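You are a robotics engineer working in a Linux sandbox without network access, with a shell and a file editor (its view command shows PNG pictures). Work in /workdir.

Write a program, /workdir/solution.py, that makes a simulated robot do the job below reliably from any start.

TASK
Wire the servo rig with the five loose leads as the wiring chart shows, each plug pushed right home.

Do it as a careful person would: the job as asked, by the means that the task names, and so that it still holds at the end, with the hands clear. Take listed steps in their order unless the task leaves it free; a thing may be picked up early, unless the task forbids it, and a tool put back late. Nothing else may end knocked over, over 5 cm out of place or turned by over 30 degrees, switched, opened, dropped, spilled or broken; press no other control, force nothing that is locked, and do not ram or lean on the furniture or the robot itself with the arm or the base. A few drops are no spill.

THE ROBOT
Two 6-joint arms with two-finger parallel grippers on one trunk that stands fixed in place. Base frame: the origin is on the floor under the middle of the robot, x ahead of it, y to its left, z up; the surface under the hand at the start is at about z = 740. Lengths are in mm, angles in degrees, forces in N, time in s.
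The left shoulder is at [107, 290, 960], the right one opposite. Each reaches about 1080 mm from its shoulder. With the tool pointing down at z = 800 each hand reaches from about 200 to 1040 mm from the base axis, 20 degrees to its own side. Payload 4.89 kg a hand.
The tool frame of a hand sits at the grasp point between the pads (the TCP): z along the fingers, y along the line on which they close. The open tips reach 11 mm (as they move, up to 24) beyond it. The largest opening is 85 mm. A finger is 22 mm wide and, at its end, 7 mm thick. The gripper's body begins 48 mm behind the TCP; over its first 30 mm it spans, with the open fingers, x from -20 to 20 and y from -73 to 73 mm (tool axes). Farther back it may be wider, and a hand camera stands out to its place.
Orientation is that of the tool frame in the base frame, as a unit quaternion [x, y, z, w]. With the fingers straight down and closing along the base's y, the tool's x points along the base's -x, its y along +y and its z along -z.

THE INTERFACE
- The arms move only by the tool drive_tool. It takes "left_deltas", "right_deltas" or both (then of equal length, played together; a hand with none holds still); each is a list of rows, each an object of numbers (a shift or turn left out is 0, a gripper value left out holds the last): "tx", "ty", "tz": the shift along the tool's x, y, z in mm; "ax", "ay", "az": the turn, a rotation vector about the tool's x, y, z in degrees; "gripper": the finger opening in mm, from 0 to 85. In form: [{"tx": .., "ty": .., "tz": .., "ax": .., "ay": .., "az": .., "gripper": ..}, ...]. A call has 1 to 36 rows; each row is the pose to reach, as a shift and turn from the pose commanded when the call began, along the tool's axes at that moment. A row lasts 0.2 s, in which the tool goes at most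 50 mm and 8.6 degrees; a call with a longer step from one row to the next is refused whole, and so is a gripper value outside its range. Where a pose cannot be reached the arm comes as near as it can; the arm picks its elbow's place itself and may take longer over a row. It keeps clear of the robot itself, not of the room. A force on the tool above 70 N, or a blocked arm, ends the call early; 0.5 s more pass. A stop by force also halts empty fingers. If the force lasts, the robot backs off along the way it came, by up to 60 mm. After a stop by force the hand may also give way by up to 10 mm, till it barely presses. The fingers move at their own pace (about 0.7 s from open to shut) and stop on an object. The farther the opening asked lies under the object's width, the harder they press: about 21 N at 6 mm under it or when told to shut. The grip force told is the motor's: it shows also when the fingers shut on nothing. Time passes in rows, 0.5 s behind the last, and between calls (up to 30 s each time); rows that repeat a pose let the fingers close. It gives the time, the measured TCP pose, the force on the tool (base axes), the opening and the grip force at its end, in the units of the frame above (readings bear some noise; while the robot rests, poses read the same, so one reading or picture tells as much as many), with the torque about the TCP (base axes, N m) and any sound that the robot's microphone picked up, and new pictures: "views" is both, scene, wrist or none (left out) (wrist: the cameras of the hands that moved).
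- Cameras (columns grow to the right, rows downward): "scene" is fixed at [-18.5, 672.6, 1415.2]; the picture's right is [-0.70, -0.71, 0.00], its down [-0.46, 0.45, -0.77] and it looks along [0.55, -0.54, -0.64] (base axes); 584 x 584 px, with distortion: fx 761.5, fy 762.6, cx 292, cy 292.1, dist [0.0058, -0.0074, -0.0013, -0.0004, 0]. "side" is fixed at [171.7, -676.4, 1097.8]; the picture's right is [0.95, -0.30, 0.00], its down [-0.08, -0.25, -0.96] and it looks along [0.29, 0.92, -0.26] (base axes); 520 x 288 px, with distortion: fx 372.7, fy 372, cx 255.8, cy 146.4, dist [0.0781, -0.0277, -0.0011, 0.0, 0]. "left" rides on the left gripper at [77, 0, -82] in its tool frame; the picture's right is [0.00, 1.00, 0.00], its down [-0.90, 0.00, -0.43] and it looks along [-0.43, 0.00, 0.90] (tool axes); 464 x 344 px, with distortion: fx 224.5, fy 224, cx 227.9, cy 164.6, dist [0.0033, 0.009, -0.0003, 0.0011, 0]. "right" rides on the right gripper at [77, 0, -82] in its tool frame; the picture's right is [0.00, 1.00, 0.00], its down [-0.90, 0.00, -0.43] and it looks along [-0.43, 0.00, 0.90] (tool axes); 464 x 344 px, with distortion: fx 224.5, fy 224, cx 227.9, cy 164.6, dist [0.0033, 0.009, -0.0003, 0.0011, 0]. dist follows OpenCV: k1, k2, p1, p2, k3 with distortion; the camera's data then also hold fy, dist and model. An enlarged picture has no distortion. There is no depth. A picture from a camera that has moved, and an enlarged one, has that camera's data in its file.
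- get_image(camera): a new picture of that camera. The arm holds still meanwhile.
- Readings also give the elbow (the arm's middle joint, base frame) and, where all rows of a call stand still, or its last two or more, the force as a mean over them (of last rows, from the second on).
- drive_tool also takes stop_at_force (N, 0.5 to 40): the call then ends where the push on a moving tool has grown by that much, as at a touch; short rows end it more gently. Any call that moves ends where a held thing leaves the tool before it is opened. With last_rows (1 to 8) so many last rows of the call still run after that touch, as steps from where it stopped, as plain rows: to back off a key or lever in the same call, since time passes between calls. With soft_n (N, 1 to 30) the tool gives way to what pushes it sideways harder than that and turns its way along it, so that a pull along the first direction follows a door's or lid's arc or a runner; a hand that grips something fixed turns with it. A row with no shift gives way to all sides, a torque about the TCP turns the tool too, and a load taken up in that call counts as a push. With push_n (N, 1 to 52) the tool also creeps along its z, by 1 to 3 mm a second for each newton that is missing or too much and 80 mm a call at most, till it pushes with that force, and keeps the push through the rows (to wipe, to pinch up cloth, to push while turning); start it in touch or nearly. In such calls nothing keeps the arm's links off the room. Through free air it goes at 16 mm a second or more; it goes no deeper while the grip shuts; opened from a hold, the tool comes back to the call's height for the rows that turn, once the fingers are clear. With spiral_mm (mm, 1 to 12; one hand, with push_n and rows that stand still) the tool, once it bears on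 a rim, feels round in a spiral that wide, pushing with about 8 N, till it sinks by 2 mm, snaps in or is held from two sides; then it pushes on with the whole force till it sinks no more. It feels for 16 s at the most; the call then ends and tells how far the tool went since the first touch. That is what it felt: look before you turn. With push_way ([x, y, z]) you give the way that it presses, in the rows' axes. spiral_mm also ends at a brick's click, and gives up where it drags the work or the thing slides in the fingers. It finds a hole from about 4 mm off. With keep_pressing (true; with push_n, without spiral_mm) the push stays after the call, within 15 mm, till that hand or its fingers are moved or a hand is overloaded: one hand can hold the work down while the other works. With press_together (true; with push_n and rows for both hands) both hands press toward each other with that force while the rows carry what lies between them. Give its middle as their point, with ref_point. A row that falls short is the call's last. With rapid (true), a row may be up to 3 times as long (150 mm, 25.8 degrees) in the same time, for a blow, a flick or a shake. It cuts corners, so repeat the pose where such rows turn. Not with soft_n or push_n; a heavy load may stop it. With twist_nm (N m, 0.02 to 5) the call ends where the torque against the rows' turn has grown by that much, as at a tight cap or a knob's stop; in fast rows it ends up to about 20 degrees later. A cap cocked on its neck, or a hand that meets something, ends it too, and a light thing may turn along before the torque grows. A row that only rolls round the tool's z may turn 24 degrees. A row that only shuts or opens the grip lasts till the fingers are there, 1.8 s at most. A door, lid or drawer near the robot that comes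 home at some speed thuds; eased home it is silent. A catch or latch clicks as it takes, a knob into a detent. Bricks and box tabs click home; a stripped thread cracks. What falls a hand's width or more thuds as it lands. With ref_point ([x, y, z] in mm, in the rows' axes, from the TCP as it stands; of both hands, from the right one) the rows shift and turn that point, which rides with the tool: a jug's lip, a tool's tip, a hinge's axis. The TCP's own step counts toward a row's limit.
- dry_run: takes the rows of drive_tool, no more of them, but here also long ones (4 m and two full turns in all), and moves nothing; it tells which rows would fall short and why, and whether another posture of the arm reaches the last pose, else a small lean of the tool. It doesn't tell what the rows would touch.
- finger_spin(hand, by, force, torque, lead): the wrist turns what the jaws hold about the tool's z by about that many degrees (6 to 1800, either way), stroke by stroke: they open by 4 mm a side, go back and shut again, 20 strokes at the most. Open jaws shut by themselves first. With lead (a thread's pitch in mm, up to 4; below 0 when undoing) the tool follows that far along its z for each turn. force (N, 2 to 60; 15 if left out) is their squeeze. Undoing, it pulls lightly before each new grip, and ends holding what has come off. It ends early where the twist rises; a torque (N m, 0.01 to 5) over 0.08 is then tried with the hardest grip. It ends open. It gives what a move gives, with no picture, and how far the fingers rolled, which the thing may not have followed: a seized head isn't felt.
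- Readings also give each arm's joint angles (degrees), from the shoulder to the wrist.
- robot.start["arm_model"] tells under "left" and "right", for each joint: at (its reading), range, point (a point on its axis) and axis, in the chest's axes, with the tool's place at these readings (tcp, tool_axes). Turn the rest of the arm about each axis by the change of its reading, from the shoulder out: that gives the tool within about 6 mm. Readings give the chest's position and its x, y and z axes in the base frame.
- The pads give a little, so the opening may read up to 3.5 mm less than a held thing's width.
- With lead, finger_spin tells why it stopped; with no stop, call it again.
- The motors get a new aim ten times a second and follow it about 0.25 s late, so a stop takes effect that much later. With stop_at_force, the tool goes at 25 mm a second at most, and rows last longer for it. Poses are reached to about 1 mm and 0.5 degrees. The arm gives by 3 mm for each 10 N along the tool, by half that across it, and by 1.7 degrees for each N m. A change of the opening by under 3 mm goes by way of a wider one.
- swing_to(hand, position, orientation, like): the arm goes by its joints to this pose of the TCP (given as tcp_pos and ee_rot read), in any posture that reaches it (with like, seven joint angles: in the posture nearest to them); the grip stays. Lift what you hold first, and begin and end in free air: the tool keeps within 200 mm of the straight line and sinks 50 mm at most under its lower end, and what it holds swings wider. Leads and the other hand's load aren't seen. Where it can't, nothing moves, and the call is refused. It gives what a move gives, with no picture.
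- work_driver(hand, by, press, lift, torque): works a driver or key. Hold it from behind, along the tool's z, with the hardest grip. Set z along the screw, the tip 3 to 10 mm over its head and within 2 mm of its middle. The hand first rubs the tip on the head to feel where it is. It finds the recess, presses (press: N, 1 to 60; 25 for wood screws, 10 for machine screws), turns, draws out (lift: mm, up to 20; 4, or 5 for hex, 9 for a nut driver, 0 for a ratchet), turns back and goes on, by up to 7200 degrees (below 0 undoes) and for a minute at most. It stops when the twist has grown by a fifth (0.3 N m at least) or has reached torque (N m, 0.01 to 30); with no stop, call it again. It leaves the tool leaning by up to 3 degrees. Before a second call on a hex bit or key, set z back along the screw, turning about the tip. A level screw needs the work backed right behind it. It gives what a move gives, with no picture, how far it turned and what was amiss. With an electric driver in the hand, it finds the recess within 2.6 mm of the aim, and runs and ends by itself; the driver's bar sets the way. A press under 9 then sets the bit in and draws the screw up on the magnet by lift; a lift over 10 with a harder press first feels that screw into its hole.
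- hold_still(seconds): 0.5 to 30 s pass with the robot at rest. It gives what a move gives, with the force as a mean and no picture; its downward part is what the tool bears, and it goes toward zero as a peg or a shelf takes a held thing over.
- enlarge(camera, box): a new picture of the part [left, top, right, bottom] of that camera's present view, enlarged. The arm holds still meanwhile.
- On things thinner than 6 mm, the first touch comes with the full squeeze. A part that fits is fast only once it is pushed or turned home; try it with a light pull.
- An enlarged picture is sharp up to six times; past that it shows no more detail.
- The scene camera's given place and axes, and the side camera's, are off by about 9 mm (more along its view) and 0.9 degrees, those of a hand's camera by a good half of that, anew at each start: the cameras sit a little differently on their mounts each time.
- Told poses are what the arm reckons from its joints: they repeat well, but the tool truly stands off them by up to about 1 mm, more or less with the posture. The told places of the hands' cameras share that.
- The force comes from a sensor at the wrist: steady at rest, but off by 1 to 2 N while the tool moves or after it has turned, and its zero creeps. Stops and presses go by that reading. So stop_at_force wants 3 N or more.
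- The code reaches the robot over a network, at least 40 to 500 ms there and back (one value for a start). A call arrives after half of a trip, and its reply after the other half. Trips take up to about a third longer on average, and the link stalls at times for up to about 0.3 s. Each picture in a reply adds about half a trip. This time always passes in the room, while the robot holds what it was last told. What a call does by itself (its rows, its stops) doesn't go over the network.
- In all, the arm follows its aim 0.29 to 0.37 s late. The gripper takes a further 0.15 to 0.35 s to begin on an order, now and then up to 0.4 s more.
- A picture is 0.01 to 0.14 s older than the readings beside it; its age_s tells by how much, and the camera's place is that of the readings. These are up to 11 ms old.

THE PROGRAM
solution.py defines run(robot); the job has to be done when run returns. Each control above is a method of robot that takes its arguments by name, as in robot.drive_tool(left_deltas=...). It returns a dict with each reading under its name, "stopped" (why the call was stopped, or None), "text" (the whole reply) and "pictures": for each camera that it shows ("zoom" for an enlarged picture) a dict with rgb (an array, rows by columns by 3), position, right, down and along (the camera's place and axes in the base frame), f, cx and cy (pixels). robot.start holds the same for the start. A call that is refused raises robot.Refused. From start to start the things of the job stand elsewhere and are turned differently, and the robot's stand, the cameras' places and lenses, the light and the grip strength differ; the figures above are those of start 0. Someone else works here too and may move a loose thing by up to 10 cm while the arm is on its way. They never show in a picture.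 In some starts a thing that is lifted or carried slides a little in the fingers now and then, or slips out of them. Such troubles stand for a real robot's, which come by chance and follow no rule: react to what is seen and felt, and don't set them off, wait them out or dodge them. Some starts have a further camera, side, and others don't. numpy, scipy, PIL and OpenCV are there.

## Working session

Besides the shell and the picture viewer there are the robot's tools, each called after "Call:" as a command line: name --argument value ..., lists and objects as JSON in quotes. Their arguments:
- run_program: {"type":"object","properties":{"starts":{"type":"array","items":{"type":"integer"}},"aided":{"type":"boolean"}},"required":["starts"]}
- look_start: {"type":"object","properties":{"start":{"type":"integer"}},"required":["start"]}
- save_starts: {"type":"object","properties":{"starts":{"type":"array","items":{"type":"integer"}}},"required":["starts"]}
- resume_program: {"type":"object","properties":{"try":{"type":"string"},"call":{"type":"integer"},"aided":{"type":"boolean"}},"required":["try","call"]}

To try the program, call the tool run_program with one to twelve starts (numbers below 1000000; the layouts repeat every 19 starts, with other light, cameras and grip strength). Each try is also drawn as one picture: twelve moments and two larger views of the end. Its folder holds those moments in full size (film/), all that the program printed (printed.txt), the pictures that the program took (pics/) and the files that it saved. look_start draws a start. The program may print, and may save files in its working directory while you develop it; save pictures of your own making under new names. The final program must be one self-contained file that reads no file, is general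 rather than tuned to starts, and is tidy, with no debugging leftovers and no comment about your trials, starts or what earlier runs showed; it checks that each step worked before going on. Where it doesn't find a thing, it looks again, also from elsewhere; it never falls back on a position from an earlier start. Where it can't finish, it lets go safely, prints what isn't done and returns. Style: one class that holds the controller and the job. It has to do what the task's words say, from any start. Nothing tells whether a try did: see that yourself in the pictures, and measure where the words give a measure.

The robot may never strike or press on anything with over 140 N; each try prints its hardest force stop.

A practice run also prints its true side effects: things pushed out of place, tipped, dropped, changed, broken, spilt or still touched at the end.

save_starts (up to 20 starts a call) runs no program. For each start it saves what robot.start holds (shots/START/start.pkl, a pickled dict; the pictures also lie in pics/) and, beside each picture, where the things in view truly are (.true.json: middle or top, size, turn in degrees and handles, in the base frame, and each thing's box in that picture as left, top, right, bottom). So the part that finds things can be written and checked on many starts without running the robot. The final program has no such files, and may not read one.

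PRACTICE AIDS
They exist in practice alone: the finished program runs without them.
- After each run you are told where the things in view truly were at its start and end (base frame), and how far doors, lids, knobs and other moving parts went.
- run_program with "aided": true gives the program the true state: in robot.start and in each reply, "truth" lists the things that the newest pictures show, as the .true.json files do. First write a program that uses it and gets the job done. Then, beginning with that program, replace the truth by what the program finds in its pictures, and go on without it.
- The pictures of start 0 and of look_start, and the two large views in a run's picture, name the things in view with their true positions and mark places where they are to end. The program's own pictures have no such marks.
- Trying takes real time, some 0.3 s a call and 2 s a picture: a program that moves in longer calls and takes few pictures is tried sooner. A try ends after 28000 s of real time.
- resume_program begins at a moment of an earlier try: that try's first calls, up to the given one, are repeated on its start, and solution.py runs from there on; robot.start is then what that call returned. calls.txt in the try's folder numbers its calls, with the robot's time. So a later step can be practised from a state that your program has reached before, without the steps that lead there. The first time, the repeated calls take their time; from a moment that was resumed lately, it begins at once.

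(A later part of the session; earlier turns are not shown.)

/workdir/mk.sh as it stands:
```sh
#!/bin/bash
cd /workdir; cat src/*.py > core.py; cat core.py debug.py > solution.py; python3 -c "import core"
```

```bash
cd /workdir && cat src/30_plan.py src/50_ctl.py
```

```text
# ---------------------------------------------------------------- room for the hand

def home_pose(socket):
    return np.array([-BODY[0] / 2, SOCKETS[socket][0], SOCKET_HEIGHT, 0.0, 0.0])


def home_boot(socket):
    return home_pose(socket)[:2] + [BOOT_END, 0]


def distances(points, others):
    """Level distances from each of some points to each of some others."""
    return cdist(points[:, :2], others[:, :2])


def cable_heights(ends, count):
    """How high two plugs hold up the points of the cable between them."""
    reach = np.arange(count) * TRACE_STEP
    height = np.full(count, CABLE_RADIUS)
    for end, distance in zip(ends, (reach, reach[::-1])):
        rise = end.pose[2] - CABLE_RADIUS
        share = np.minimum(distance / (45.0 * rise ** 0.25), 1)
        height += rise * (1 - share) ** 3 * (1 + 3 * share)
    return height


def cable_points(top, lead):
    """A traced cable's points in space."""
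    height = cable_heights(lead.ends, len(lead.course))
    share = (top.place[2] - height) / (top.place[2] - top.z)
    return np.c_[top.place[:2] + (lead.course - top.place[:2]) * share[:, None], height]


def from_end(lead, end):
    """The same lead, told from this end on."""
    return lead if end == 0 else changed(lead, ends=lead.ends[::-1], points=lead.points[::-1])


def plug_tops(plug):
    """Points (x, y, top) that cover a plug from its boot to its tip."""
    tip = BODY[0] / 2 + TIP_LENGTH[plug.colour]
    body = [(x, y, 7.0) for x in np.linspace(-11.2, 11.2, 7) for y in (-6.2, -2, 2, 6.2)]
    ends = [(x, y, 4.0) for x in (-21, -16, 16, tip - 3) for y in (-2.2, 2.2)]
    return plug.pose[:3] + np.array(body + ends) @ plug_axes(plug.pose[3]).T


def lead_tops(lead):
    return np.vstack([lead.points + [0, 0, CABLE_RADIUS]] + [plug_tops(end) for end in lead.ends])


def rig_tops():
    face = [(1.8, y, 58.0) for y in np.arange(-380.0, 380.0, 4)]
    board = [(-0.2, y, 8.0) for y in np.arange(-400.0, 400.0, 4)]
    button = np.c_[LANDMARKS[0][1][:2] + 18 * direction(np.arange(0, 360, 20.0)), np.full(18, 84)]
    return np.vstack([face, board, button])


def draped_tops(other, lead):
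    """The tops of another lead, with its cable raised wherever it may lie across this one."""
    below, tops, count = lead_tops(lead), lead_tops(other), len(other.points)
    below = below[below[:, 2] < 16]
    humps = np.where(distances(other.points, below) < 2.9, below[:, 2], 0).max(1) + 2 * CABLE_RADIUS
    apart = abs(np.arange(count)[:, None] - np.arange(count)) * TRACE_STEP
    tops[:count, 2] = np.maximum(tops[:count, 2], (humps - 0.2 * apart).max(1))
    return tops


def own_tops(lead):
    """What the hand may meet at a lead's first plug, apart from other leads."""
    return np.vstack([rig_tops(), lead.points[6:] + [0, 0, CABLE_RADIUS], plug_tops(lead.ends[1])])


def clearance(tops, grip):
    """How far the open hand stays from the points that reach up to its parts."""
    local = (tops[:, :2] - grip.place[:2]) @ turn("z", grip.heading)[:2, :2]
    least = 100.0
    for back, front, side, bottom in HAND_OUTLINE:
        tall = local[tops[:, 2] > grip.place[2] + bottom - 0.5]
        beyond = np.c_[np.maximum(back - tall[:, 0], tall[:, 0] - front),
                       abs(tall[:, 1]) - side - grip.opening / 2]
        gaps = np.linalg.norm(np.maximum(beyond, 0), axis=1) + np.minimum(beyond.max(1), 0)
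        least = min(least, gaps.min(initial=np.inf) - CABLE_RADIUS)
    return least


def trouble(room, doubt):
    """From 0 with ample room to BLOCKED with none, where places are known to within doubt."""
    return BLOCKED * np.exp(-max(room + 1, 0) / doubt)


def body_grip(pose, back=3.0, lift=2.0, opening=24.0):
    """A grip this far behind a plug's middle, with the fingertips this far over its underside."""
    place = np.r_[pose[:2] - back * direction(pose[3]), pose[2] - BODY[2] / 2 + lift]
    return SimpleNamespace(place=place, heading=pose[3], back=back, lift=lift, opening=opening)


def best_grip(tops, pose, doubt=2.0):
    """The grip on a plug's body that is firmest and has most room, with its cost."""
    best = SimpleNamespace(cost=np.inf)
    tops = tops[np.linalg.norm(tops[:, :2] - pose[:2], axis=1) < 130]
    for back, lift, opening in itertools.product((3, 5.5, 8), (2.0, 5.2), (28, 22)):
        cost = 0.2 * (back - 3) + 0.3 * (lift - 2) + 0.1 * (28 - opening)
        if cost < best.cost:
            grip = body_grip(pose, back, lift, opening)
            grip.room = clearance(tops, grip)
            grip.cost = cost + trouble(grip.room, doubt)
            best = min(best, grip, key=lambda choice: choice.cost)
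    return best


def snags(lead, other):
    """For each point of a lead, the trouble if it passes there under another that is plugged in.

    With its plugs on either side of the other's loop, it hooks that loop when it is lifted, and
    has to be long enough for the way round it.
    """
    crossing = distances(lead.points, other.points).min(1) < 2.9
    crossing[0] |= distances(plug_tops(lead.ends[0]), other.points).min() < 2.9
    crossing[int(0.6 * len(crossing)):] = False
    way = distances(lead.points, np.array([home_boot(end.goal) for end in lead.ends])).sum(1)
    tight = np.clip(1 + (way - CABLE_LENGTH[lead.colour]) / 60, 0, 1)
    loop = other.points[:, :2].astype(np.float32)
    inside = all(cv2.pointPolygonTest(loop, (min(end.pose[0], -45.0), end.pose[1]), True) > 10
                 for end in lead.ends)
    held = 0 if inside else sum(end.socket is not None for end in other.ends)
    return crossing * (0.5 + BLOCKED * tight * (0.15, 0.5, 1.0)[held])


def crosses_itself(lead):
    return np.triu(distances(lead.points, lead.points) < 2.9, 10).any()


# ---------------------------------------------------------------- the order of the work

def assign_sockets(leads):
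    """Give every plug its socket, so that the leads move least and need not cross themselves."""
    def way(plug, socket):
        if plug.socket is not None:
            return 0.0 if plug.socket == socket else 1e4
        return np.linalg.norm(plug.pose[:2] - home_pose(socket)[:2]) ** 2 / 100

    def best_way(lead, left, right):
        natural = (left, right) if lead.turn > 0 else (right, left)
        return min((extra + sum(map(way, lead.ends, sockets)), sockets)
                   for extra, sockets in ((0, natural), (1500, natural[::-1])))

    for colour in TIP_LENGTH:
        group = [lead for lead in leads if lead.colour == colour]
        rows = [row[1:] for row in CHART if row[0] == colour]
        choices = [[best_way(lead, *row) for lead, row in zip(group, order)]
                   for order in itertools.permutations(rows)]
        for lead, (_, sockets) in zip(group, min(choices, key=lambda c: sum(w for w, _ in c))):
            for end, socket in zip(lead.ends, sockets):
                end.goal = socket


def resample(points, count):
    where = np.linspace(0, len(points) - 1, count)
    return np.stack([np.interp(where, np.arange(len(points)), axis) for axis in points.T], -1)


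def moved(lead, pose, socket=None):
    """How a lead will lie with its first plug at a pose: the cable is a spring that drags."""
    plug, partner = lead.ends
    pieces = 15
    lengths = np.r_[np.full(pieces, CABLE_LENGTH[lead.colour] / pieces), -BOOT_END]
    before = resample(lead.points, pieces + 1)[:, :2]
    now = np.r_[wrap(plug.pose[3]) + 180, bearing(np.diff(before, axis=0)), partner.pose[3]]
    now = np.unwrap(now, period=360)
    drag = np.minimum(np.linspace(0, 2, pieces + 1), 1)[:, None] ** 2 / 160
    slide, swivel = (0.5, 1.0) if partner.socket else (16.0, 40.0)

    def course(headings):
        steps = np.vstack([BOOT_END * direction(pose[3]), lengths[:, None] * direction(headings)])
        return pose[:2] + np.cumsum(steps, 0)

    def strain(headings):
        nodes = course(headings)
        return np.r_[(np.diff(headings, prepend=pose[3] + 180) - np.diff(now)) / 10,
                     (drag * (nodes[:-1] - before)).ravel(), (nodes[-1] - partner.pose[:2]) / slide,
                     (headings[-1] - now[-1]) / swivel]

    headings = least_squares(strain, now[1:], method="lm", ftol=1e-4).x
    nodes = course(headings)
    ends = [changed(plug, pose=pose, socket=socket),
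            changed(partner, pose=np.r_[nodes[-1], partner.pose[2], wrap(headings[-1]), 0])]
    points = resample(nodes[:-1], len(lead.points))
    return changed(lead, ends=ends, points=np.c_[points, cable_heights(ends, len(points))])


def plugged_in(lead, end):
    """How a lead will lie with this end in its socket."""
    goal = lead.ends[end].goal
    return from_end(moved(from_end(lead, end), home_pose(goal), goal), end)


def spot_cost(lead, tops, pose):
    """How bad a place this is for a lead's first plug, among things with these tops."""
    plug, partner = lead.ends
    span = np.linalg.norm(pose[:2] - partner.pose[:2]) / CABLE_LENGTH[lead.colour]
    margin = min(pose[0] - TABLE_EDGE - 30, 430 - abs(pose[1]))
    return (trouble(clearance(tops, body_grip(pose, opening=28)), 12) + 3 * trouble(margin, 15)
            + trouble(WRIST_RANGE - abs(wrap(pose[3])), 25) + 25 * max(0, 0.25 - span)
            + 40 * max(0, span - 0.75) + np.linalg.norm(pose[:2] - home_boot(plug.goal)) / 150)


def spot_tops(lead, others):
    """What a lead's first plug has to keep clear of, now and once the rig is wired."""
    leads = others + [each.wired for each in others + [lead]]
    return np.vstack([rig_tops(), plug_tops(lead.ends[1])] + [lead_tops(each) for each in leads])


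def free_spots(lead, others):
    """Poses on the table for a lead's first plug, well apart and the best first."""
    plug, partner = lead.ends
    side, tops = np.sign(SOCKETS[plug.goal][0] - SOCKETS[partner.goal][0]), spot_tops(lead, others)
    poses = [np.array([x, partner.pose[1] + side * gap, BODY[2] / 2, side * min(45, 0.3 * gap), 0])
             for x in range(-70, -230, -25) for gap in range(40, 221, 12)]
    spots = []
    for pose in sorted(poses, key=lambda pose: spot_cost(lead, tops, pose)):
        if all(np.linalg.norm(pose[:2] - spot[:2]) > 45 for spot in spots):
            spots.append(pose)
    return spots


def rank_steps(leads):
    """Possible steps as (cost, lead's index, end, spot), by the best order of work after each.

    With no spot, the step plugs that end in; with one, it lays the plug there to make way.
    A lead's stage is the set of its ends that will have been plugged in from now on.
    """
    layouts = list(leads)

    @functools.cache
    def shape(index, stage):
        if not stage:
            return layouts[index]
        return plugged_in(shape(index, stage - {max(stage)}), max(stage))

    def foreseen(index, stage):
        return 7.0 if stage else 2.0 * (index >= len(leads))

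    @functools.cache
    def alone(index, stage, end):
        lead, after = from_end(shape(index, stage), end), shape(index, stage | {end})
        plug, partner = lead.ends
        dragged = np.linalg.norm(after.ends[1 - end].pose[:2] - partner.pose[:2])
        return (best_grip(own_tops(lead), plug.pose, 2.0 + foreseen(index, stage)).cost
                + trouble(WRIST_RANGE - abs(wrap(plug.pose[3])), 15) + dragged / 40
                + 6 * crosses_itself(after))

    @functools.cache
    def beside(index, stage, end, other_index, other_stage):
        lead, other = from_end(shape(index, stage), end), shape(other_index, other_stage)
        if distances(lead.points, other.points).min() > 100:
            return 0.0
        doubt = 2.0 + foreseen(index, stage) + foreseen(other_index, other_stage)
        return (best_grip(draped_tops(other, lead), lead.ends[0].pose, doubt).cost
                + snags(lead, other).max())

    @functools.cache
    def half_done(index, stage):
        return sum(plug.socket is None for plug in shape(index, stage).ends) == 1

    def among(state, place, end):
        return sum(beside(*state[place], end, *other) for other in state if other != state[place])

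    def steps(state):
        for place, (index, stage) in enumerate(state):
            for end in (0, 1):
                if end not in stage and layouts[index].ends[end].socket is None:
                    after = state[:place] + ((index, stage | {end}),) + state[place + 1:]
                    begun = sum(half_done(*pair) for pair in after)
                    cost = alone(index, stage, end) + among(state, place, end) + 0.3 * begun
                    yield cost + 0.95 * least(after), place, end, None

    @functools.cache
    def least(state):
        return min((step[0] for step in steps(state)), default=0.0)

    now = tuple((index, frozenset()) for index in range(len(leads)))
    ranked = list(steps(now))
    loose = len(ranked)
    for place, end in itertools.product(range(len(leads)), (0, 1)):
        lead = from_end(leads[place], end)
        cost = ((4.0 if lead.ends[0].socket else 2.5) + among(now, place, end)
                + best_grip(own_tops(lead), lead.ends[0].pose).cost)
        if cost + 0.4 * loose < least(now):
            for spot in free_spots(lead, leads[:place] + leads[place + 1:])[:3]:
                layouts.append(from_end(moved(lead, spot), end))
                after = now[:place] + ((len(layouts) - 1, frozenset()),) + now[place + 1:]
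                ranked.append((cost + 6 * crosses_itself(layouts[-1]) + least(after),
                               place, end, spot))
    return ranked


# ---------------------------------------------------------------- freeing a plug

def cable_grip(lead, others):
    """A grip on a lead's cable, near its first plug but behind what snags it, or None."""
    points, best = lead.points, None
    fixed = np.vstack([rig_tops()] + [plug_tops(end) for end in lead.ends]
                      + [draped_tops(other, lead) for other in others])
    snag = np.max([snags(lead, other) for other in others], 0)
    for k in range(4, int(0.6 * len(points))):
        far = abs(np.arange(len(points)) - k) > 7
        heading = bearing(points[k - 3] - points[k + 3])
        grip = SimpleNamespace(place=np.r_[points[k, :2], 0.0], opening=16.0, index=k,
                               heading=heading if abs(heading) < 110 else wrap(heading + 180))
        room = clearance(np.vstack([fixed, points[far] + [0, 0, CABLE_RADIUS]]), grip)
        grip.cost = k * TRACE_STEP / 30 + trouble(room, 3) + snag[k:].max()
        if room > 0 and (best is None or grip.cost < best.cost):
            best = grip
    return best


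def plan_pull(lead, others, grip):
    """Where to draw a gripped cable so that its plug trails out to a free spot: place and turn."""
    plug = lead.ends[0]
    start, tail = grip.place[:2], np.linalg.norm(plug.pose[:2] - grip.place[:2])
    along = bearing(lead.points[grip.index - 3] - lead.points[grip.index + 3])
    tops = np.vstack([rig_tops()] + [lead_tops(other) for other in others])
    around, options = spot_tops(lead, others), []
    for length, swerve in itertools.product(range(40, 161, 15), range(-75, 76, 15)):
        place = start - length * direction(along + swerve)
        heading = bearing(plug.pose[:2] - place)
        pose = np.r_[place + tail * direction(heading), BODY[2] / 2, heading, 0]
        rotation = wrap(heading - along)
        way = [changed(grip, place=np.r_[start + share * (place - start), PULL_HEIGHT], opening=4,
                       heading=grip.heading + share * rotation) for share in (0.25, 0.5, 0.75, 1)]
        crossed = distances(np.linspace(place, pose[:2], 30), tops).min() < 3
        cost = (spot_cost(lead, around, pose) + length / 80 + abs(swerve) / 60 + 4 * crossed
                + trouble(min(clearance(tops, passing) for passing in way), 3)
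                + 3 * trouble(place[0] - TABLE_EDGE, 15)
                + BLOCKED * (abs(grip.heading + rotation) > WRIST_RANGE))
        options.append((cost, place, rotation))
    return min(options, key=lambda option: option[0])[1:]


class RigWiring:
    """The arms' controller and the wiring job."""

    def __init__(self, robot):
        self.robot = robot
        self.reading = dict(robot.start)
        self.aim = {hand: self.base_pose(hand) for hand in SIDES}
        self.frame = {hand: BASE_FRAME for hand in SIDES}
        self.mount = {hand: np.zeros(6) for hand in SIDES}
        self.heard = ""
        self.hand = "left"
        self.leads = []
        self.seated = {}
        self.sitting_out = set()
        self.tries = collections.Counter()
        self.misses = collections.Counter()

    # ------------------------------------------------------------ arms

    def base_pose(self, hand):
        return (np.array(self.reading[hand + "_tcp_pos"], float),
                Rotation.from_quat(self.reading[hand + "_ee_rot"]).as_matrix())

    def pose(self, hand):
        """The tool's measured pose in the hand's working frame."""
        (origin, axes), (place, tool) = self.frame[hand], self.base_pose(hand)
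        return (place - origin) @ axes, axes.T @ tool

    def force(self, hand):
        return np.array(self.reading[hand + "_contact_force"]) @ self.frame[hand][1]

    def note(self, reply):
        self.reading.update(reply)
        self.heard += "".join(line for line in reply["text"].splitlines() if "heard" in line)
        return reply

    def rows_to(self, hand, place, axes, step):
        """Rows that lead straight from the commanded pose to a pose of the working frame."""
        origin, frame = self.frame[hand]
        start, tool = self.aim[hand]
        shift = (origin + frame @ place - start) @ tool
        rotation = Rotation.from_matrix(tool.T @ frame @ axes).as_rotvec(degrees=True)
        count = int(max(1, np.ceil(np.linalg.norm(shift) / step),
                        np.ceil(np.linalg.norm(rotation) / 8.0)))
        return [np.r_[shift, rotation] * (k + 1) / count for k in range(count)]

    def play(self, hand, rows, grip=None, **options):
        """Run rows of shift and turn, and keep track of the commanded pose."""
        fingers = {} if grip is None else {"gripper": grip}
        deltas = [dict(zip(("tx", "ty", "tz", "ax", "ay", "az"), map(float, row)), **fingers)
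                  for row in rows]
        reply = self.note(self.robot.drive_tool(**{hand + "_deltas": deltas}, **options))
        start, tool = self.aim[hand]
        self.aim[hand] = (start + tool @ rows[-1][:3],
                          tool @ Rotation.from_rotvec(rows[-1][3:], degrees=True).as_matrix())
        if reply["stopped"]:
            self.aim[hand] = self.base_pose(hand)
        return not reply["stopped"]

    def move(self, hand, place, axes=None, grip=None, step=45.0, rest=0, **options):
        """Go straight through free air; tells whether the tool got there."""
        place = np.array(place, float)
        axes = self.pose(hand)[1] if axes is None else axes
        while True:
            rows = self.rows_to(hand, place, axes, step)
            rows += rows[-1:] * rest
            if not self.play(hand, rows[:36], grip, **options):
                return False
            if len(rows) <= 36:
                break
        (aimed, aimed_axes), (actual, actual_axes) = self.aim[hand], self.base_pose(hand)
        twist = Rotation.from_matrix(aimed_axes.T @ actual_axes).as_rotvec()
        arrived = np.linalg.norm(actual - aimed) < 4 and np.linalg.norm(twist) < 0.04
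        trust = 0.25 if arrived else 1.0
        self.aim[hand] = (aimed + trust * (actual - aimed),
                          aimed_axes @ Rotation.from_rotvec(trust * twist).as_matrix())
        return arrived

    def grip(self, hand, opening):
        self.play(hand, [np.zeros(6)], opening)
        return self.reading[hand + "_width"]

    # ------------------------------------------------------------ cameras

    def snapshot(self, hand, box=None):
        """A view of the hand's camera, as told, in the base frame."""
        if box is None:
            return make_view(self.note(self.robot.get_image(camera=hand))["pictures"][hand])
        reply = self.robot.enlarge(camera=hand, box=[int(edge) for edge in box])
        return make_view(self.note(reply)["pictures"]["zoom"])

    def look(self, hand, box=None):
        """A view in the rig's frame, with the camera's mounting error taken out."""
        return reframe(self.snapshot(hand, box), *self.frame[hand], self.mount[hand])

    def point_camera(self, hand, target, axes, distance):
        place = target - axes @ (distance * CAMERA_AXIS + CAMERA_PLACE)
        return self.move(hand, place, axes, grip=85, rest=1)

    # ------------------------------------------------------------ finding the rig

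    def park(self, hand):
        self.move(hand, (-170, 550 * SIDES[hand], 300), tool_axes())

    def use(self, hand):
        """Bring a hand into play and put the other one out of its way."""
        if self.hand != hand:
            self.park(self.hand)
            self.hand = hand

    def find_rig(self):
        """Find the rig and calibrate both hands on it, from further places if need be."""
        views = [make_view(self.robot.start["pictures"][hand]) for hand in SIDES]
        for x, y, z in ((480, 280, 1120), (400, 200, 1180), (560, 380, 1150), (330, 330, 1100)) * 2:
            rough_pose = locate_rig(views)
            if rough_pose is not None:
                self.frame = {hand: rig_frame(rough_pose) for hand in SIDES}
                if self.calibrate("right", rough_pose) and self.calibrate("left", rough_pose):
                    return True
                self.park(self.hand)
                self.frame, views = {hand: BASE_FRAME for hand in SIDES}, []
            for hand, side in SIDES.items():
                self.move(hand, (x, side * y, z), tool_axes(), grip=85)
            views += [self.snapshot(hand) for hand in SIDES]
        return False

    def calibrate(self, hand, rough_pose):
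        """Fit the rig's pose and the camera's mounting to views of the sockets."""
        middle, outer, inner = {"left": (110, 285, 160), "right": (-205, -270, -10)}[hand]
        outlooks = [(middle, 0, 25, 0, 230), (outer, 0, 12, 0, 210), (middle, 0, 15, 50, 250),
                    (middle, 0, 15, -50, 250), (inner, 0, 38, 0, 250), (middle, 30, 25, 0, 230),
                    (middle, -30, 25, 0, 230), (outer, 0, 32, 0, 250)]
        state, sightings = np.r_[rough_pose, np.zeros(6)], []

        def sight(view, reach):
            return view, find_mouths(reframe(view, *rig_frame(state[:4]), state[4:]), reach)

        self.use(hand)
        for along, yaw, tilt, spin, distance in outlooks:
            self.frame[hand] = rig_frame(state[:4])
            self.point_camera(hand, np.array([0, along, SOCKET_HEIGHT]),
                              tool_axes(yaw, tilt, spin), distance)
            settled = sum(len(mouths) > 1 for _, mouths in sightings) >= 3
            sightings.append(sight(self.snapshot(hand, (122, 85, 334, 244)), 7 if settled else 16))
            state, _ = adjust(sightings, state, rough_pose)
        sightings = [sight(view, 2.5) for view, _ in sightings]
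        state, misses = adjust(sightings, state, rough_pose)
        self.frame[hand], self.mount[hand] = rig_frame(state[:4]), state[4:]
        return sum(len(mouths) > 1 for _, mouths in sightings) >= 5 and np.median(misses) < 0.5
```

```bash
cd /workdir && cat src/60_job.py debug.py
```

```text
    # ------------------------------------------------------------ surveying

    def survey_from(self, outlook):
        """The leads that one outlook shows, and how sure that is."""
        self.move(self.hand, outlook, tool_axes(), rest=1)
        views = [self.look(self.hand, box) for box in ((0, 14, 248, 200), (216, 14, 464, 200))]
        top = top_view(views, np.arange(-400.0, 30), np.arange(-520.0, 520), 4.0)
        masks = {colour: colour_mask(top.rgb, colour) * (top.xs[:, None] < -2) for colour in HANDS}
        for socket, colour in list(self.seated.items()):
            if shortfall(top, masks[colour], home_pose(socket)) > 4.5:
                self.check_socket(socket)
        leads, sureness = [], np.inf
        for colour, mask in masks.items():
            count = 2 * sum(row[0] == colour for row in CHART)
            plugs = [SimpleNamespace(colour=colour, pose=home_pose(socket), socket=socket)
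                     for socket in self.seated if self.seated[socket] == colour]
            plugs += [SimpleNamespace(colour=colour, pose=pose, socket=None)
                      for pose in find_plugs(top, mask, count - len(plugs), plugs)]
            if len(plugs) == count:
                earlier = [lead for lead in self.leads if lead.colour == colour]
                found, margin = trace_leads(top, masks, colour, plugs, earlier)
                unwired = [lead for lead in found if not all(end.socket for end in lead.ends)]
                sureness = min([sureness, margin] + [90 - lead.cost for lead in unwired])
                if margin < 25 or max(l.cost for l in found) > 60: print("survey:", colour, "margin", round(min(margin, 999)), [round(l.cost) for l in found])  #D
                leads += found
            else: print("survey:", colour, len(plugs), "plugs")  #D
        assign_sockets(leads)
        for lead in leads:
            lead.points = cable_points(top, lead)
            lead.wired = plugged_in(plugged_in(lead, 0), 1)
        return leads, sureness

    def survey(self):
        """Find the leads, from more outlooks while some are missing or in doubt."""
        findings = []
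        for outlook in ((-213, 0, 398), (-190, 130, 420), (-190, -130, 420), (-260, 0, 450)):
            leads, sureness = self.survey_from(outlook)
            findings.append((len(leads), sureness, leads))
            if len(leads) == len(CHART) and sureness > 12:
                break
        self.leads = max(findings, key=lambda finding: finding[:2])[2]

    def check_socket(self, socket):
        """Look closely at a socket and note whether its plug is home, sits out or is gone."""
        home, colour = home_pose(socket), SOCKET_COLOURS[socket]
        self.use(HANDS[colour])
        self.move(self.hand, home[:3] + [-3, 0, 88], tool_axes(), step=30)
        view = self.look(self.hand, HOVER_BOX)
        out = shortfall(view, colour_mask(balance(view.rgb), colour), home)
        print("  check", socket, round(out, 1))  #D
        self.seated.pop(socket, None)
        self.sitting_out.discard(socket)
        if out < 9:
            self.seated[socket] = colour
            if out > 1.6:
                self.sitting_out.add(socket)

    # ------------------------------------------------------------ handling a plug

    def width(self):
        return self.reading[self.hand + "_width"]

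    def settle(self, place, axes, **options):
        """Go to a pose and take out what the joints' friction leaves of the way."""
        if not self.move(self.hand, place, axes, rest=1, **options):
            return False
        miss = place - self.pose(self.hand)[0]
        if np.linalg.norm(miss) > 0.5:
            self.move(self.hand, place + miss, axes, rest=1)
        return True

    def hover(self, grip):
        """Open the fingers over a grip; gives the view of what lies below them."""
        self.move(self.hand, grip.place + 95 * UP, tool_axes(grip.heading), grip.opening, rest=1)
        view = self.look(self.hand, HOVER_BOX)
        return changed(view, rgb=balance(view.rgb))

    def reach_down(self, grip):
        """Lower the open fingers to a grip; tells whether nothing was in their way."""
        place, axes = grip.place + FINGER_REACH * UP, tool_axes(grip.heading)
        if not self.settle(place + 22 * UP, axes):
            return False
        self.move(self.hand, place, axes, step=4, rest=1, stop_at_force=8)
        print("  down", np.round(self.pose(self.hand)[0] - place, 1), np.round(self.force(self.hand), 1))  #D
        return self.pose(self.hand)[0][2] < place[2] + 2.5

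    def pick(self, plug, grip):
        """Grip a plug; gives where its middle is from the TCP, ahead and up, or None."""
        self.misses[plug.goal] += 1
        view = self.hover(grip)
        pose, cover = fit_plug(view, colour_mask(view.rgb, plug.colour), plug.pose, (3, 3, 0, 8, 0))
        print("  hover", np.round(pose - plug.pose, 1), round(cover, 2))  #D
        if cover < 0.6 or np.linalg.norm(pose[:2] - plug.pose[:2]) > 10:
            return None
        if not self.reach_down(body_grip(pose, grip.back, grip.lift, grip.opening)):
            return None
        width = self.grip(self.hand, 0)
        print("  width", width)  #D
        if not (13 < width < 17.5 or abs(width - np.hypot(*BODY[1:])) < 0.8):
            return None
        self.misses[plug.goal] = 0
        offset = pose[:3] - self.pose(self.hand)[0]
        return np.array([offset[:2] @ direction(pose[3]), 0, offset[2] + (width < 15)])

    def seen_in_hand(self, plug, held):
        """How far ahead of the TCP the held plug's middle appears."""
        place, tool = self.pose(self.hand)
        view = reframe(self.look(self.hand, GRIP_BOX), place, tool @ tool_axes().T)
        pose, cover = fit_plug(view, colour_mask(view.rgb, plug.colour), np.r_[held, 0, 0],
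                               (3, 1, 0, 2, 0))
        return pose[0] if cover > 0.5 else np.nan

    def carry(self, place, heading):
        """Lift the held plug clear of the others and bring the TCP over a place."""
        start, tool = self.pose(self.hand)
        return (self.move(self.hand, (*start[:2], max(start[2], 45)), tool, step=10)
                and self.move(self.hand, (min(start[0], -40), start[1], CARRY_HEIGHT), tool, step=20)
                and self.move(self.hand, (*place[:2], CARRY_HEIGHT), tool_axes(heading), step=25))

    def bring_to_socket(self, plug, held):
        """Carry the held plug to just before its socket; tells whether it is still held as it was."""
        at_first = self.seen_in_hand(plug, held)
        before = home_pose(plug.goal)[:3] - held - [TIP_LENGTH[plug.colour] + 12, 0, 0]
        if not (self.carry(before, 0) and self.settle(before, tool_axes(), step=12)):
            print("  not carried", self.reading["stopped"], self.width())  #D
            return False
        slide = self.seen_in_hand(plug, held) - at_first
        print("  slide", round(slide, 1), np.round(self.force(self.hand), 1))  #D
        return -1.3 < slide < 2.2

    def insert(self, plug, held):
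        """Push the held plug into its socket from just before it; tells whether it went home."""
        hand, axes, tip = self.hand, tool_axes(), TIP_LENGTH[plug.colour]
        home = home_pose(plug.goal)[:3] - held
        origin, frame = self.frame[hand]
        line = (self.aim[hand][0] - origin) @ frame
        self.heard = ""

        def push_to(depth, step):
            self.move(hand, (home[0] + depth, *line[1:]), axes, step=step, rest=1)
            print("  push", depth, np.round(self.pose(hand)[0] - home, 1), np.round(self.force(hand), 1), self.heard)  #D
            return home - self.pose(hand)[0]

        if push_to(7 - tip, 4)[0] > tip - 2.5:
            self.play(hand, [np.zeros(6)] * 3, push_n=16, spiral_mm=5, push_way=[-1, 0, 0])
            self.aim[hand], line = self.base_pose(hand), self.pose(hand)[0]
            print("  spiral", np.round(line - home, 1), self.heard)  #D
            if home[0] - line[0] > tip - 4:
                return False
        short = push_to(6.5, 3)
        self.move(hand, self.pose(hand)[0] - [0.5, 0, 0], axes, rest=1)
        return short[0] < 2.0 if "snap" in self.heard else np.linalg.norm(short) < 1.2

    def lay_down(self, spot, held):
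        """Take the held plug away from the sockets and lower it on a spot, or where it gets to."""
        place, axes = self.pose(self.hand)
        if place[0] > -42 and place[2] > SOCKET_HEIGHT + 10:
            self.move(self.hand, (-48, *place[1:]), axes, step=4)
        print("  lay down at", np.round(spot))  #D
        place = spot[:3] - plug_axes(spot[3]) @ held
        if self.width() > 10 and not self.carry(place, spot[3]):
            place[:2] = np.minimum(self.pose(self.hand)[0][:2], [-45, np.inf])
        if self.width() > 10:
            self.move(self.hand, place + 18 * UP, step=15)
            self.move(self.hand, place + UP, step=4, stop_at_force=6)

    def let_go(self):
        """Open the fingers a little and go straight up."""
        if self.width() < 22:
            self.grip(self.hand, max(self.width() + 8, 14))
        place, axes = self.pose(self.hand)
        self.move(self.hand, (*place[:2], max(place[2], 118)), axes, step=20)

    def roll_over(self, lead, others, held):
        """Turn a gripped plug that lies on its side: by its round boot, with a lean of the hand."""
        plug, (place, tool) = lead.ends[0], self.pose(self.hand)
        heading = bearing(-tool[:, 0])
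        way = np.sign((plug.pose[:2] - lead.points[12, :2]) @ direction(heading + 90))
        spot = next(spot for spot in free_spots(lead, others) if spot[0] < -160)
        print("  roll over", way, np.round(spot))  #D

        def lean(middle, height, yaw, roll, **options):
            axes = turn("z", yaw) @ turn("x", way * roll) @ tool_axes()
            boot = np.r_[middle[:2] - 30 * direction(yaw), height]
            return self.move(self.hand, boot - (FINGER_REACH - 2.5) * axes[:, 2], axes, **options)

        middle = place[:2] + held[0] * direction(heading)
        self.grip(self.hand, 26)
        if (lean(middle, 10, heading, 0, step=8, stop_at_force=8)
                and lean(middle, 9, heading, -20, grip=13, rest=2, stop_at_force=10)
                and 2 < self.grip(self.hand, 0) < 10 and lean(middle, 60, heading, -20, step=10)
                and lean(spot, 60, spot[3], 0, step=20) and lean(spot, 45, spot[3], 56, step=10)):
            lean(spot, 20, spot[3], 56, step=4, stop_at_force=6)
            self.grip(self.hand, 14)
            self.play(self.hand, [np.array([0, 0, -10.0 * k, 0, 0, 0]) for k in range(1, 5)])

    # ------------------------------------------------------------ the steps

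    def plug_in(self, lead, others, grip):
        """Push a lead's first plug home. If it slides in the fingers or sticks, it is laid down."""
        plug = lead.ends[0]
        held = self.pick(plug, grip)
        if held is None:
            return self.let_go()
        if self.width() > 17.5 or self.width() < 15 and "slot" in SOCKETS[plug.goal][1]:
            self.roll_over(lead, others, held)
        elif (plug.socket or self.bring_to_socket(plug, held)) and self.insert(plug, held):
            self.let_go()
            plug.pose = home_pose(plug.goal)
            return self.check_socket(plug.goal)
        elif self.width() > 10:
            self.lay_down(free_spots(lead, others)[0], held)
        return self.let_go()

    def lay_aside(self, lead, grip, spot):
        """Take a lead's first plug from the table, or out of a socket, and lay it on a spot."""
        held = self.pick(lead.ends[0], grip)
        if held is not None:
            self.lay_down(spot, held)
        self.let_go()

    def draw_out(self, lead, others, grip):
        """Draw a lead's first plug by its cable from where it can't be gripped or lifted."""
        self.misses[lead.ends[0].goal] = 0
        place, rotation = plan_pull(lead, others, grip)
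        print("  pull", grip.index, np.round(grip.place), round(grip.heading), "to", np.round(place), round(rotation))  #D
        view = self.hover(grip)
        nearby = lead.points[grip.index - 2:grip.index + 3]
        sideways = np.arange(-6, 6.1, 0.5)[:, None] * np.r_[direction(grip.heading + 90), 0]
        seen = sample(colour_mask(view.rgb, lead.colour), project(view, nearby + sideways[:, None]))
        weight = seen.mean(1) ** 2
        if weight.max() > 0.3:
            grip = changed(grip, place=grip.place + weight @ sideways / weight.sum() + 0.5 * UP)
            if self.reach_down(grip) and 1.5 < self.grip(self.hand, 0) < 5:
                start, axes = self.pose(self.hand)
                level = FINGER_REACH + PULL_HEIGHT
                first = start[:2] + 0.25 * (place - start[:2])
                last = tool_axes(grip.heading + rotation)
                if (self.move(self.hand, (*first, level), axes, step=6)
                        and self.move(self.hand, (*place, level), last, step=8)):
                    self.move(self.hand, (*place, FINGER_REACH + 4), last, step=4, stop_at_force=6)
            print("  width", self.width())  #D
        self.let_go()

    def choices(self):
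        """Steps as (lead's index, end, spot): those that mend a socket, then the cheapest first."""
        leads = self.leads
        for index, end in itertools.product(range(len(leads)), (0, 1)):
            lead, others = from_end(leads[index], end), leads[:index] + leads[index + 1:]
            plug = lead.ends[0]
            if plug.socket and plug.socket != plug.goal:
                yield index, end, free_spots(lead, others)[0]
            elif plug.socket in self.sitting_out and self.tries[plug.goal] < 6:
                yield index, end, None
        steps = [(cost + max(0, self.tries[leads[index].ends[end].goal] - 1), index, end, spot)
                 for cost, index, end, spot in rank_steps(leads)]
        print("  ranked", [(round(float(c), 1), leads[i].ends[e].goal + ">" * (s is not None)) for c, i, e, s in sorted(steps, key=lambda step: step[0])[:3]])  #D
        for step in sorted(steps, key=lambda step: step[0]):
            yield step[1:]

    def take_step(self):
        """Do the first of the choices that has room; tells whether there was one."""
        for index, end, spot in self.choices():
            lead, others = from_end(self.leads[index], end), self.leads[:index] + self.leads[index + 1:]
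            plug = lead.ends[0]
            tops = np.vstack([own_tops(lead)] + [draped_tops(other, lead) for other in others])
            grip = best_grip(tops, plug.pose)
            snag = max((snags(lead, other).max() for other in others), default=0)
            free = (grip.room > -1 and snag < 0.6 * BLOCKED and self.misses[plug.goal] < 2
                    and abs(wrap(plug.pose[3])) < WRIST_RANGE)
            print(round(self.reading["clock"]), plug.goal, ">" * (spot is not None), np.round(plug.pose[[0, 1, 3]]), "grip", grip.back, grip.lift, grip.opening, "room", round(grip.room, 1), "snag", round(snag, 1), "" if free else "NOT FREE")  #D
            pull = None if free or plug.socket else cable_grip(lead, others)
            if free or pull:
                self.use(HANDS[plug.colour])
                self.tries[plug.goal] += 1
                if pull:
                    self.draw_out(lead, others, pull)
                elif spot is None:
                    self.plug_in(lead, others, grip)
                else:
                    self.lay_aside(lead, grip, spot)
                return True
        return False

    # ------------------------------------------------------------ the job

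    def undone(self):
        """The chart's sockets that lack their plug, pushed home."""
        right = {plug.socket for lead in self.leads for plug in lead.ends if plug.socket == plug.goal}
        return [socket for socket in SOCKET_COLOURS
                if socket not in right or socket not in self.seated or socket in self.sitting_out]

    def wire(self):
        """Survey and act in turns, till a close look at every socket finds nothing left to do."""
        idle = 0
        for _ in range(MOST_STEPS):
            self.survey()
            if not self.undone():
                for socket in SOCKET_COLOURS:
                    self.check_socket(socket)
                if not self.undone():
                    return
            elif self.take_step():
                idle = 0
            elif idle == 2:
                return
            else:
                idle += 1
                self.misses.clear()

    def run(self):
        try:
            if not self.find_rig():
                print("Not done: the rig was not found, and no lead is plugged in.")
                return
            self.wire()
        except self.robot.Refused as refusal:
            print("The robot refused a call:", refusal)
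            self.let_go()
        self.park(self.hand)
        undone = self.undone()
        print("Not done: no plug is home in " + ", ".join(undone) + "." if undone
              else "The rig is wired as the chart shows.")


import pickle as _pk
class _Spy:
    def __init__(s,robot):
        s.r=robot; s.start=robot.start; s.Refused=robot.Refused; s.n=0; s.tag=''; s.job=None
    def __getattr__(s,name):
        f=getattr(s.r,name)
        def call(**kw):
            r=f(**kw); s.n+=1
            if r.get('pictures'):
                import sys
                fr=sys._getframe(1); names=[]
                while fr is not None and len(names)<4: names.append(fr.f_code.co_name); fr=fr.f_back
                who=[n for n in names if n not in('look','snapshot','<listcomp>')][0]
                d=dict(r); d['kw']=kw; d['pictures']={k:{**p,'rgb':cv2.imencode('.png',p['rgb'])[1]} for k,p in r['pictures'].items()}
                if s.job is not None:
                    d['frame']=s.job.frame; d['mount']=s.job.mount; d['seated']=dict(s.job.seated)
                    d['reading']={k:v for k,v in s.job.reading.items() if k not in('pictures','truth')}
                _pk.dump(d,open('p%03d_%s.pkl'%(s.n,who.replace('survey_from','survey')),'wb'))
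            return r
        return call


def run(robot):
    np.set_printoptions(suppress=True,precision=1)
    spy=_Spy(robot); j=RigWiring(spy); spy.job=j
    j.run()
```

```bash
cd /workdir && ./mk.sh && ls runs | tail -5
```

```text
012_start18
013_start16
014_start16
015_start16
016_start16
```

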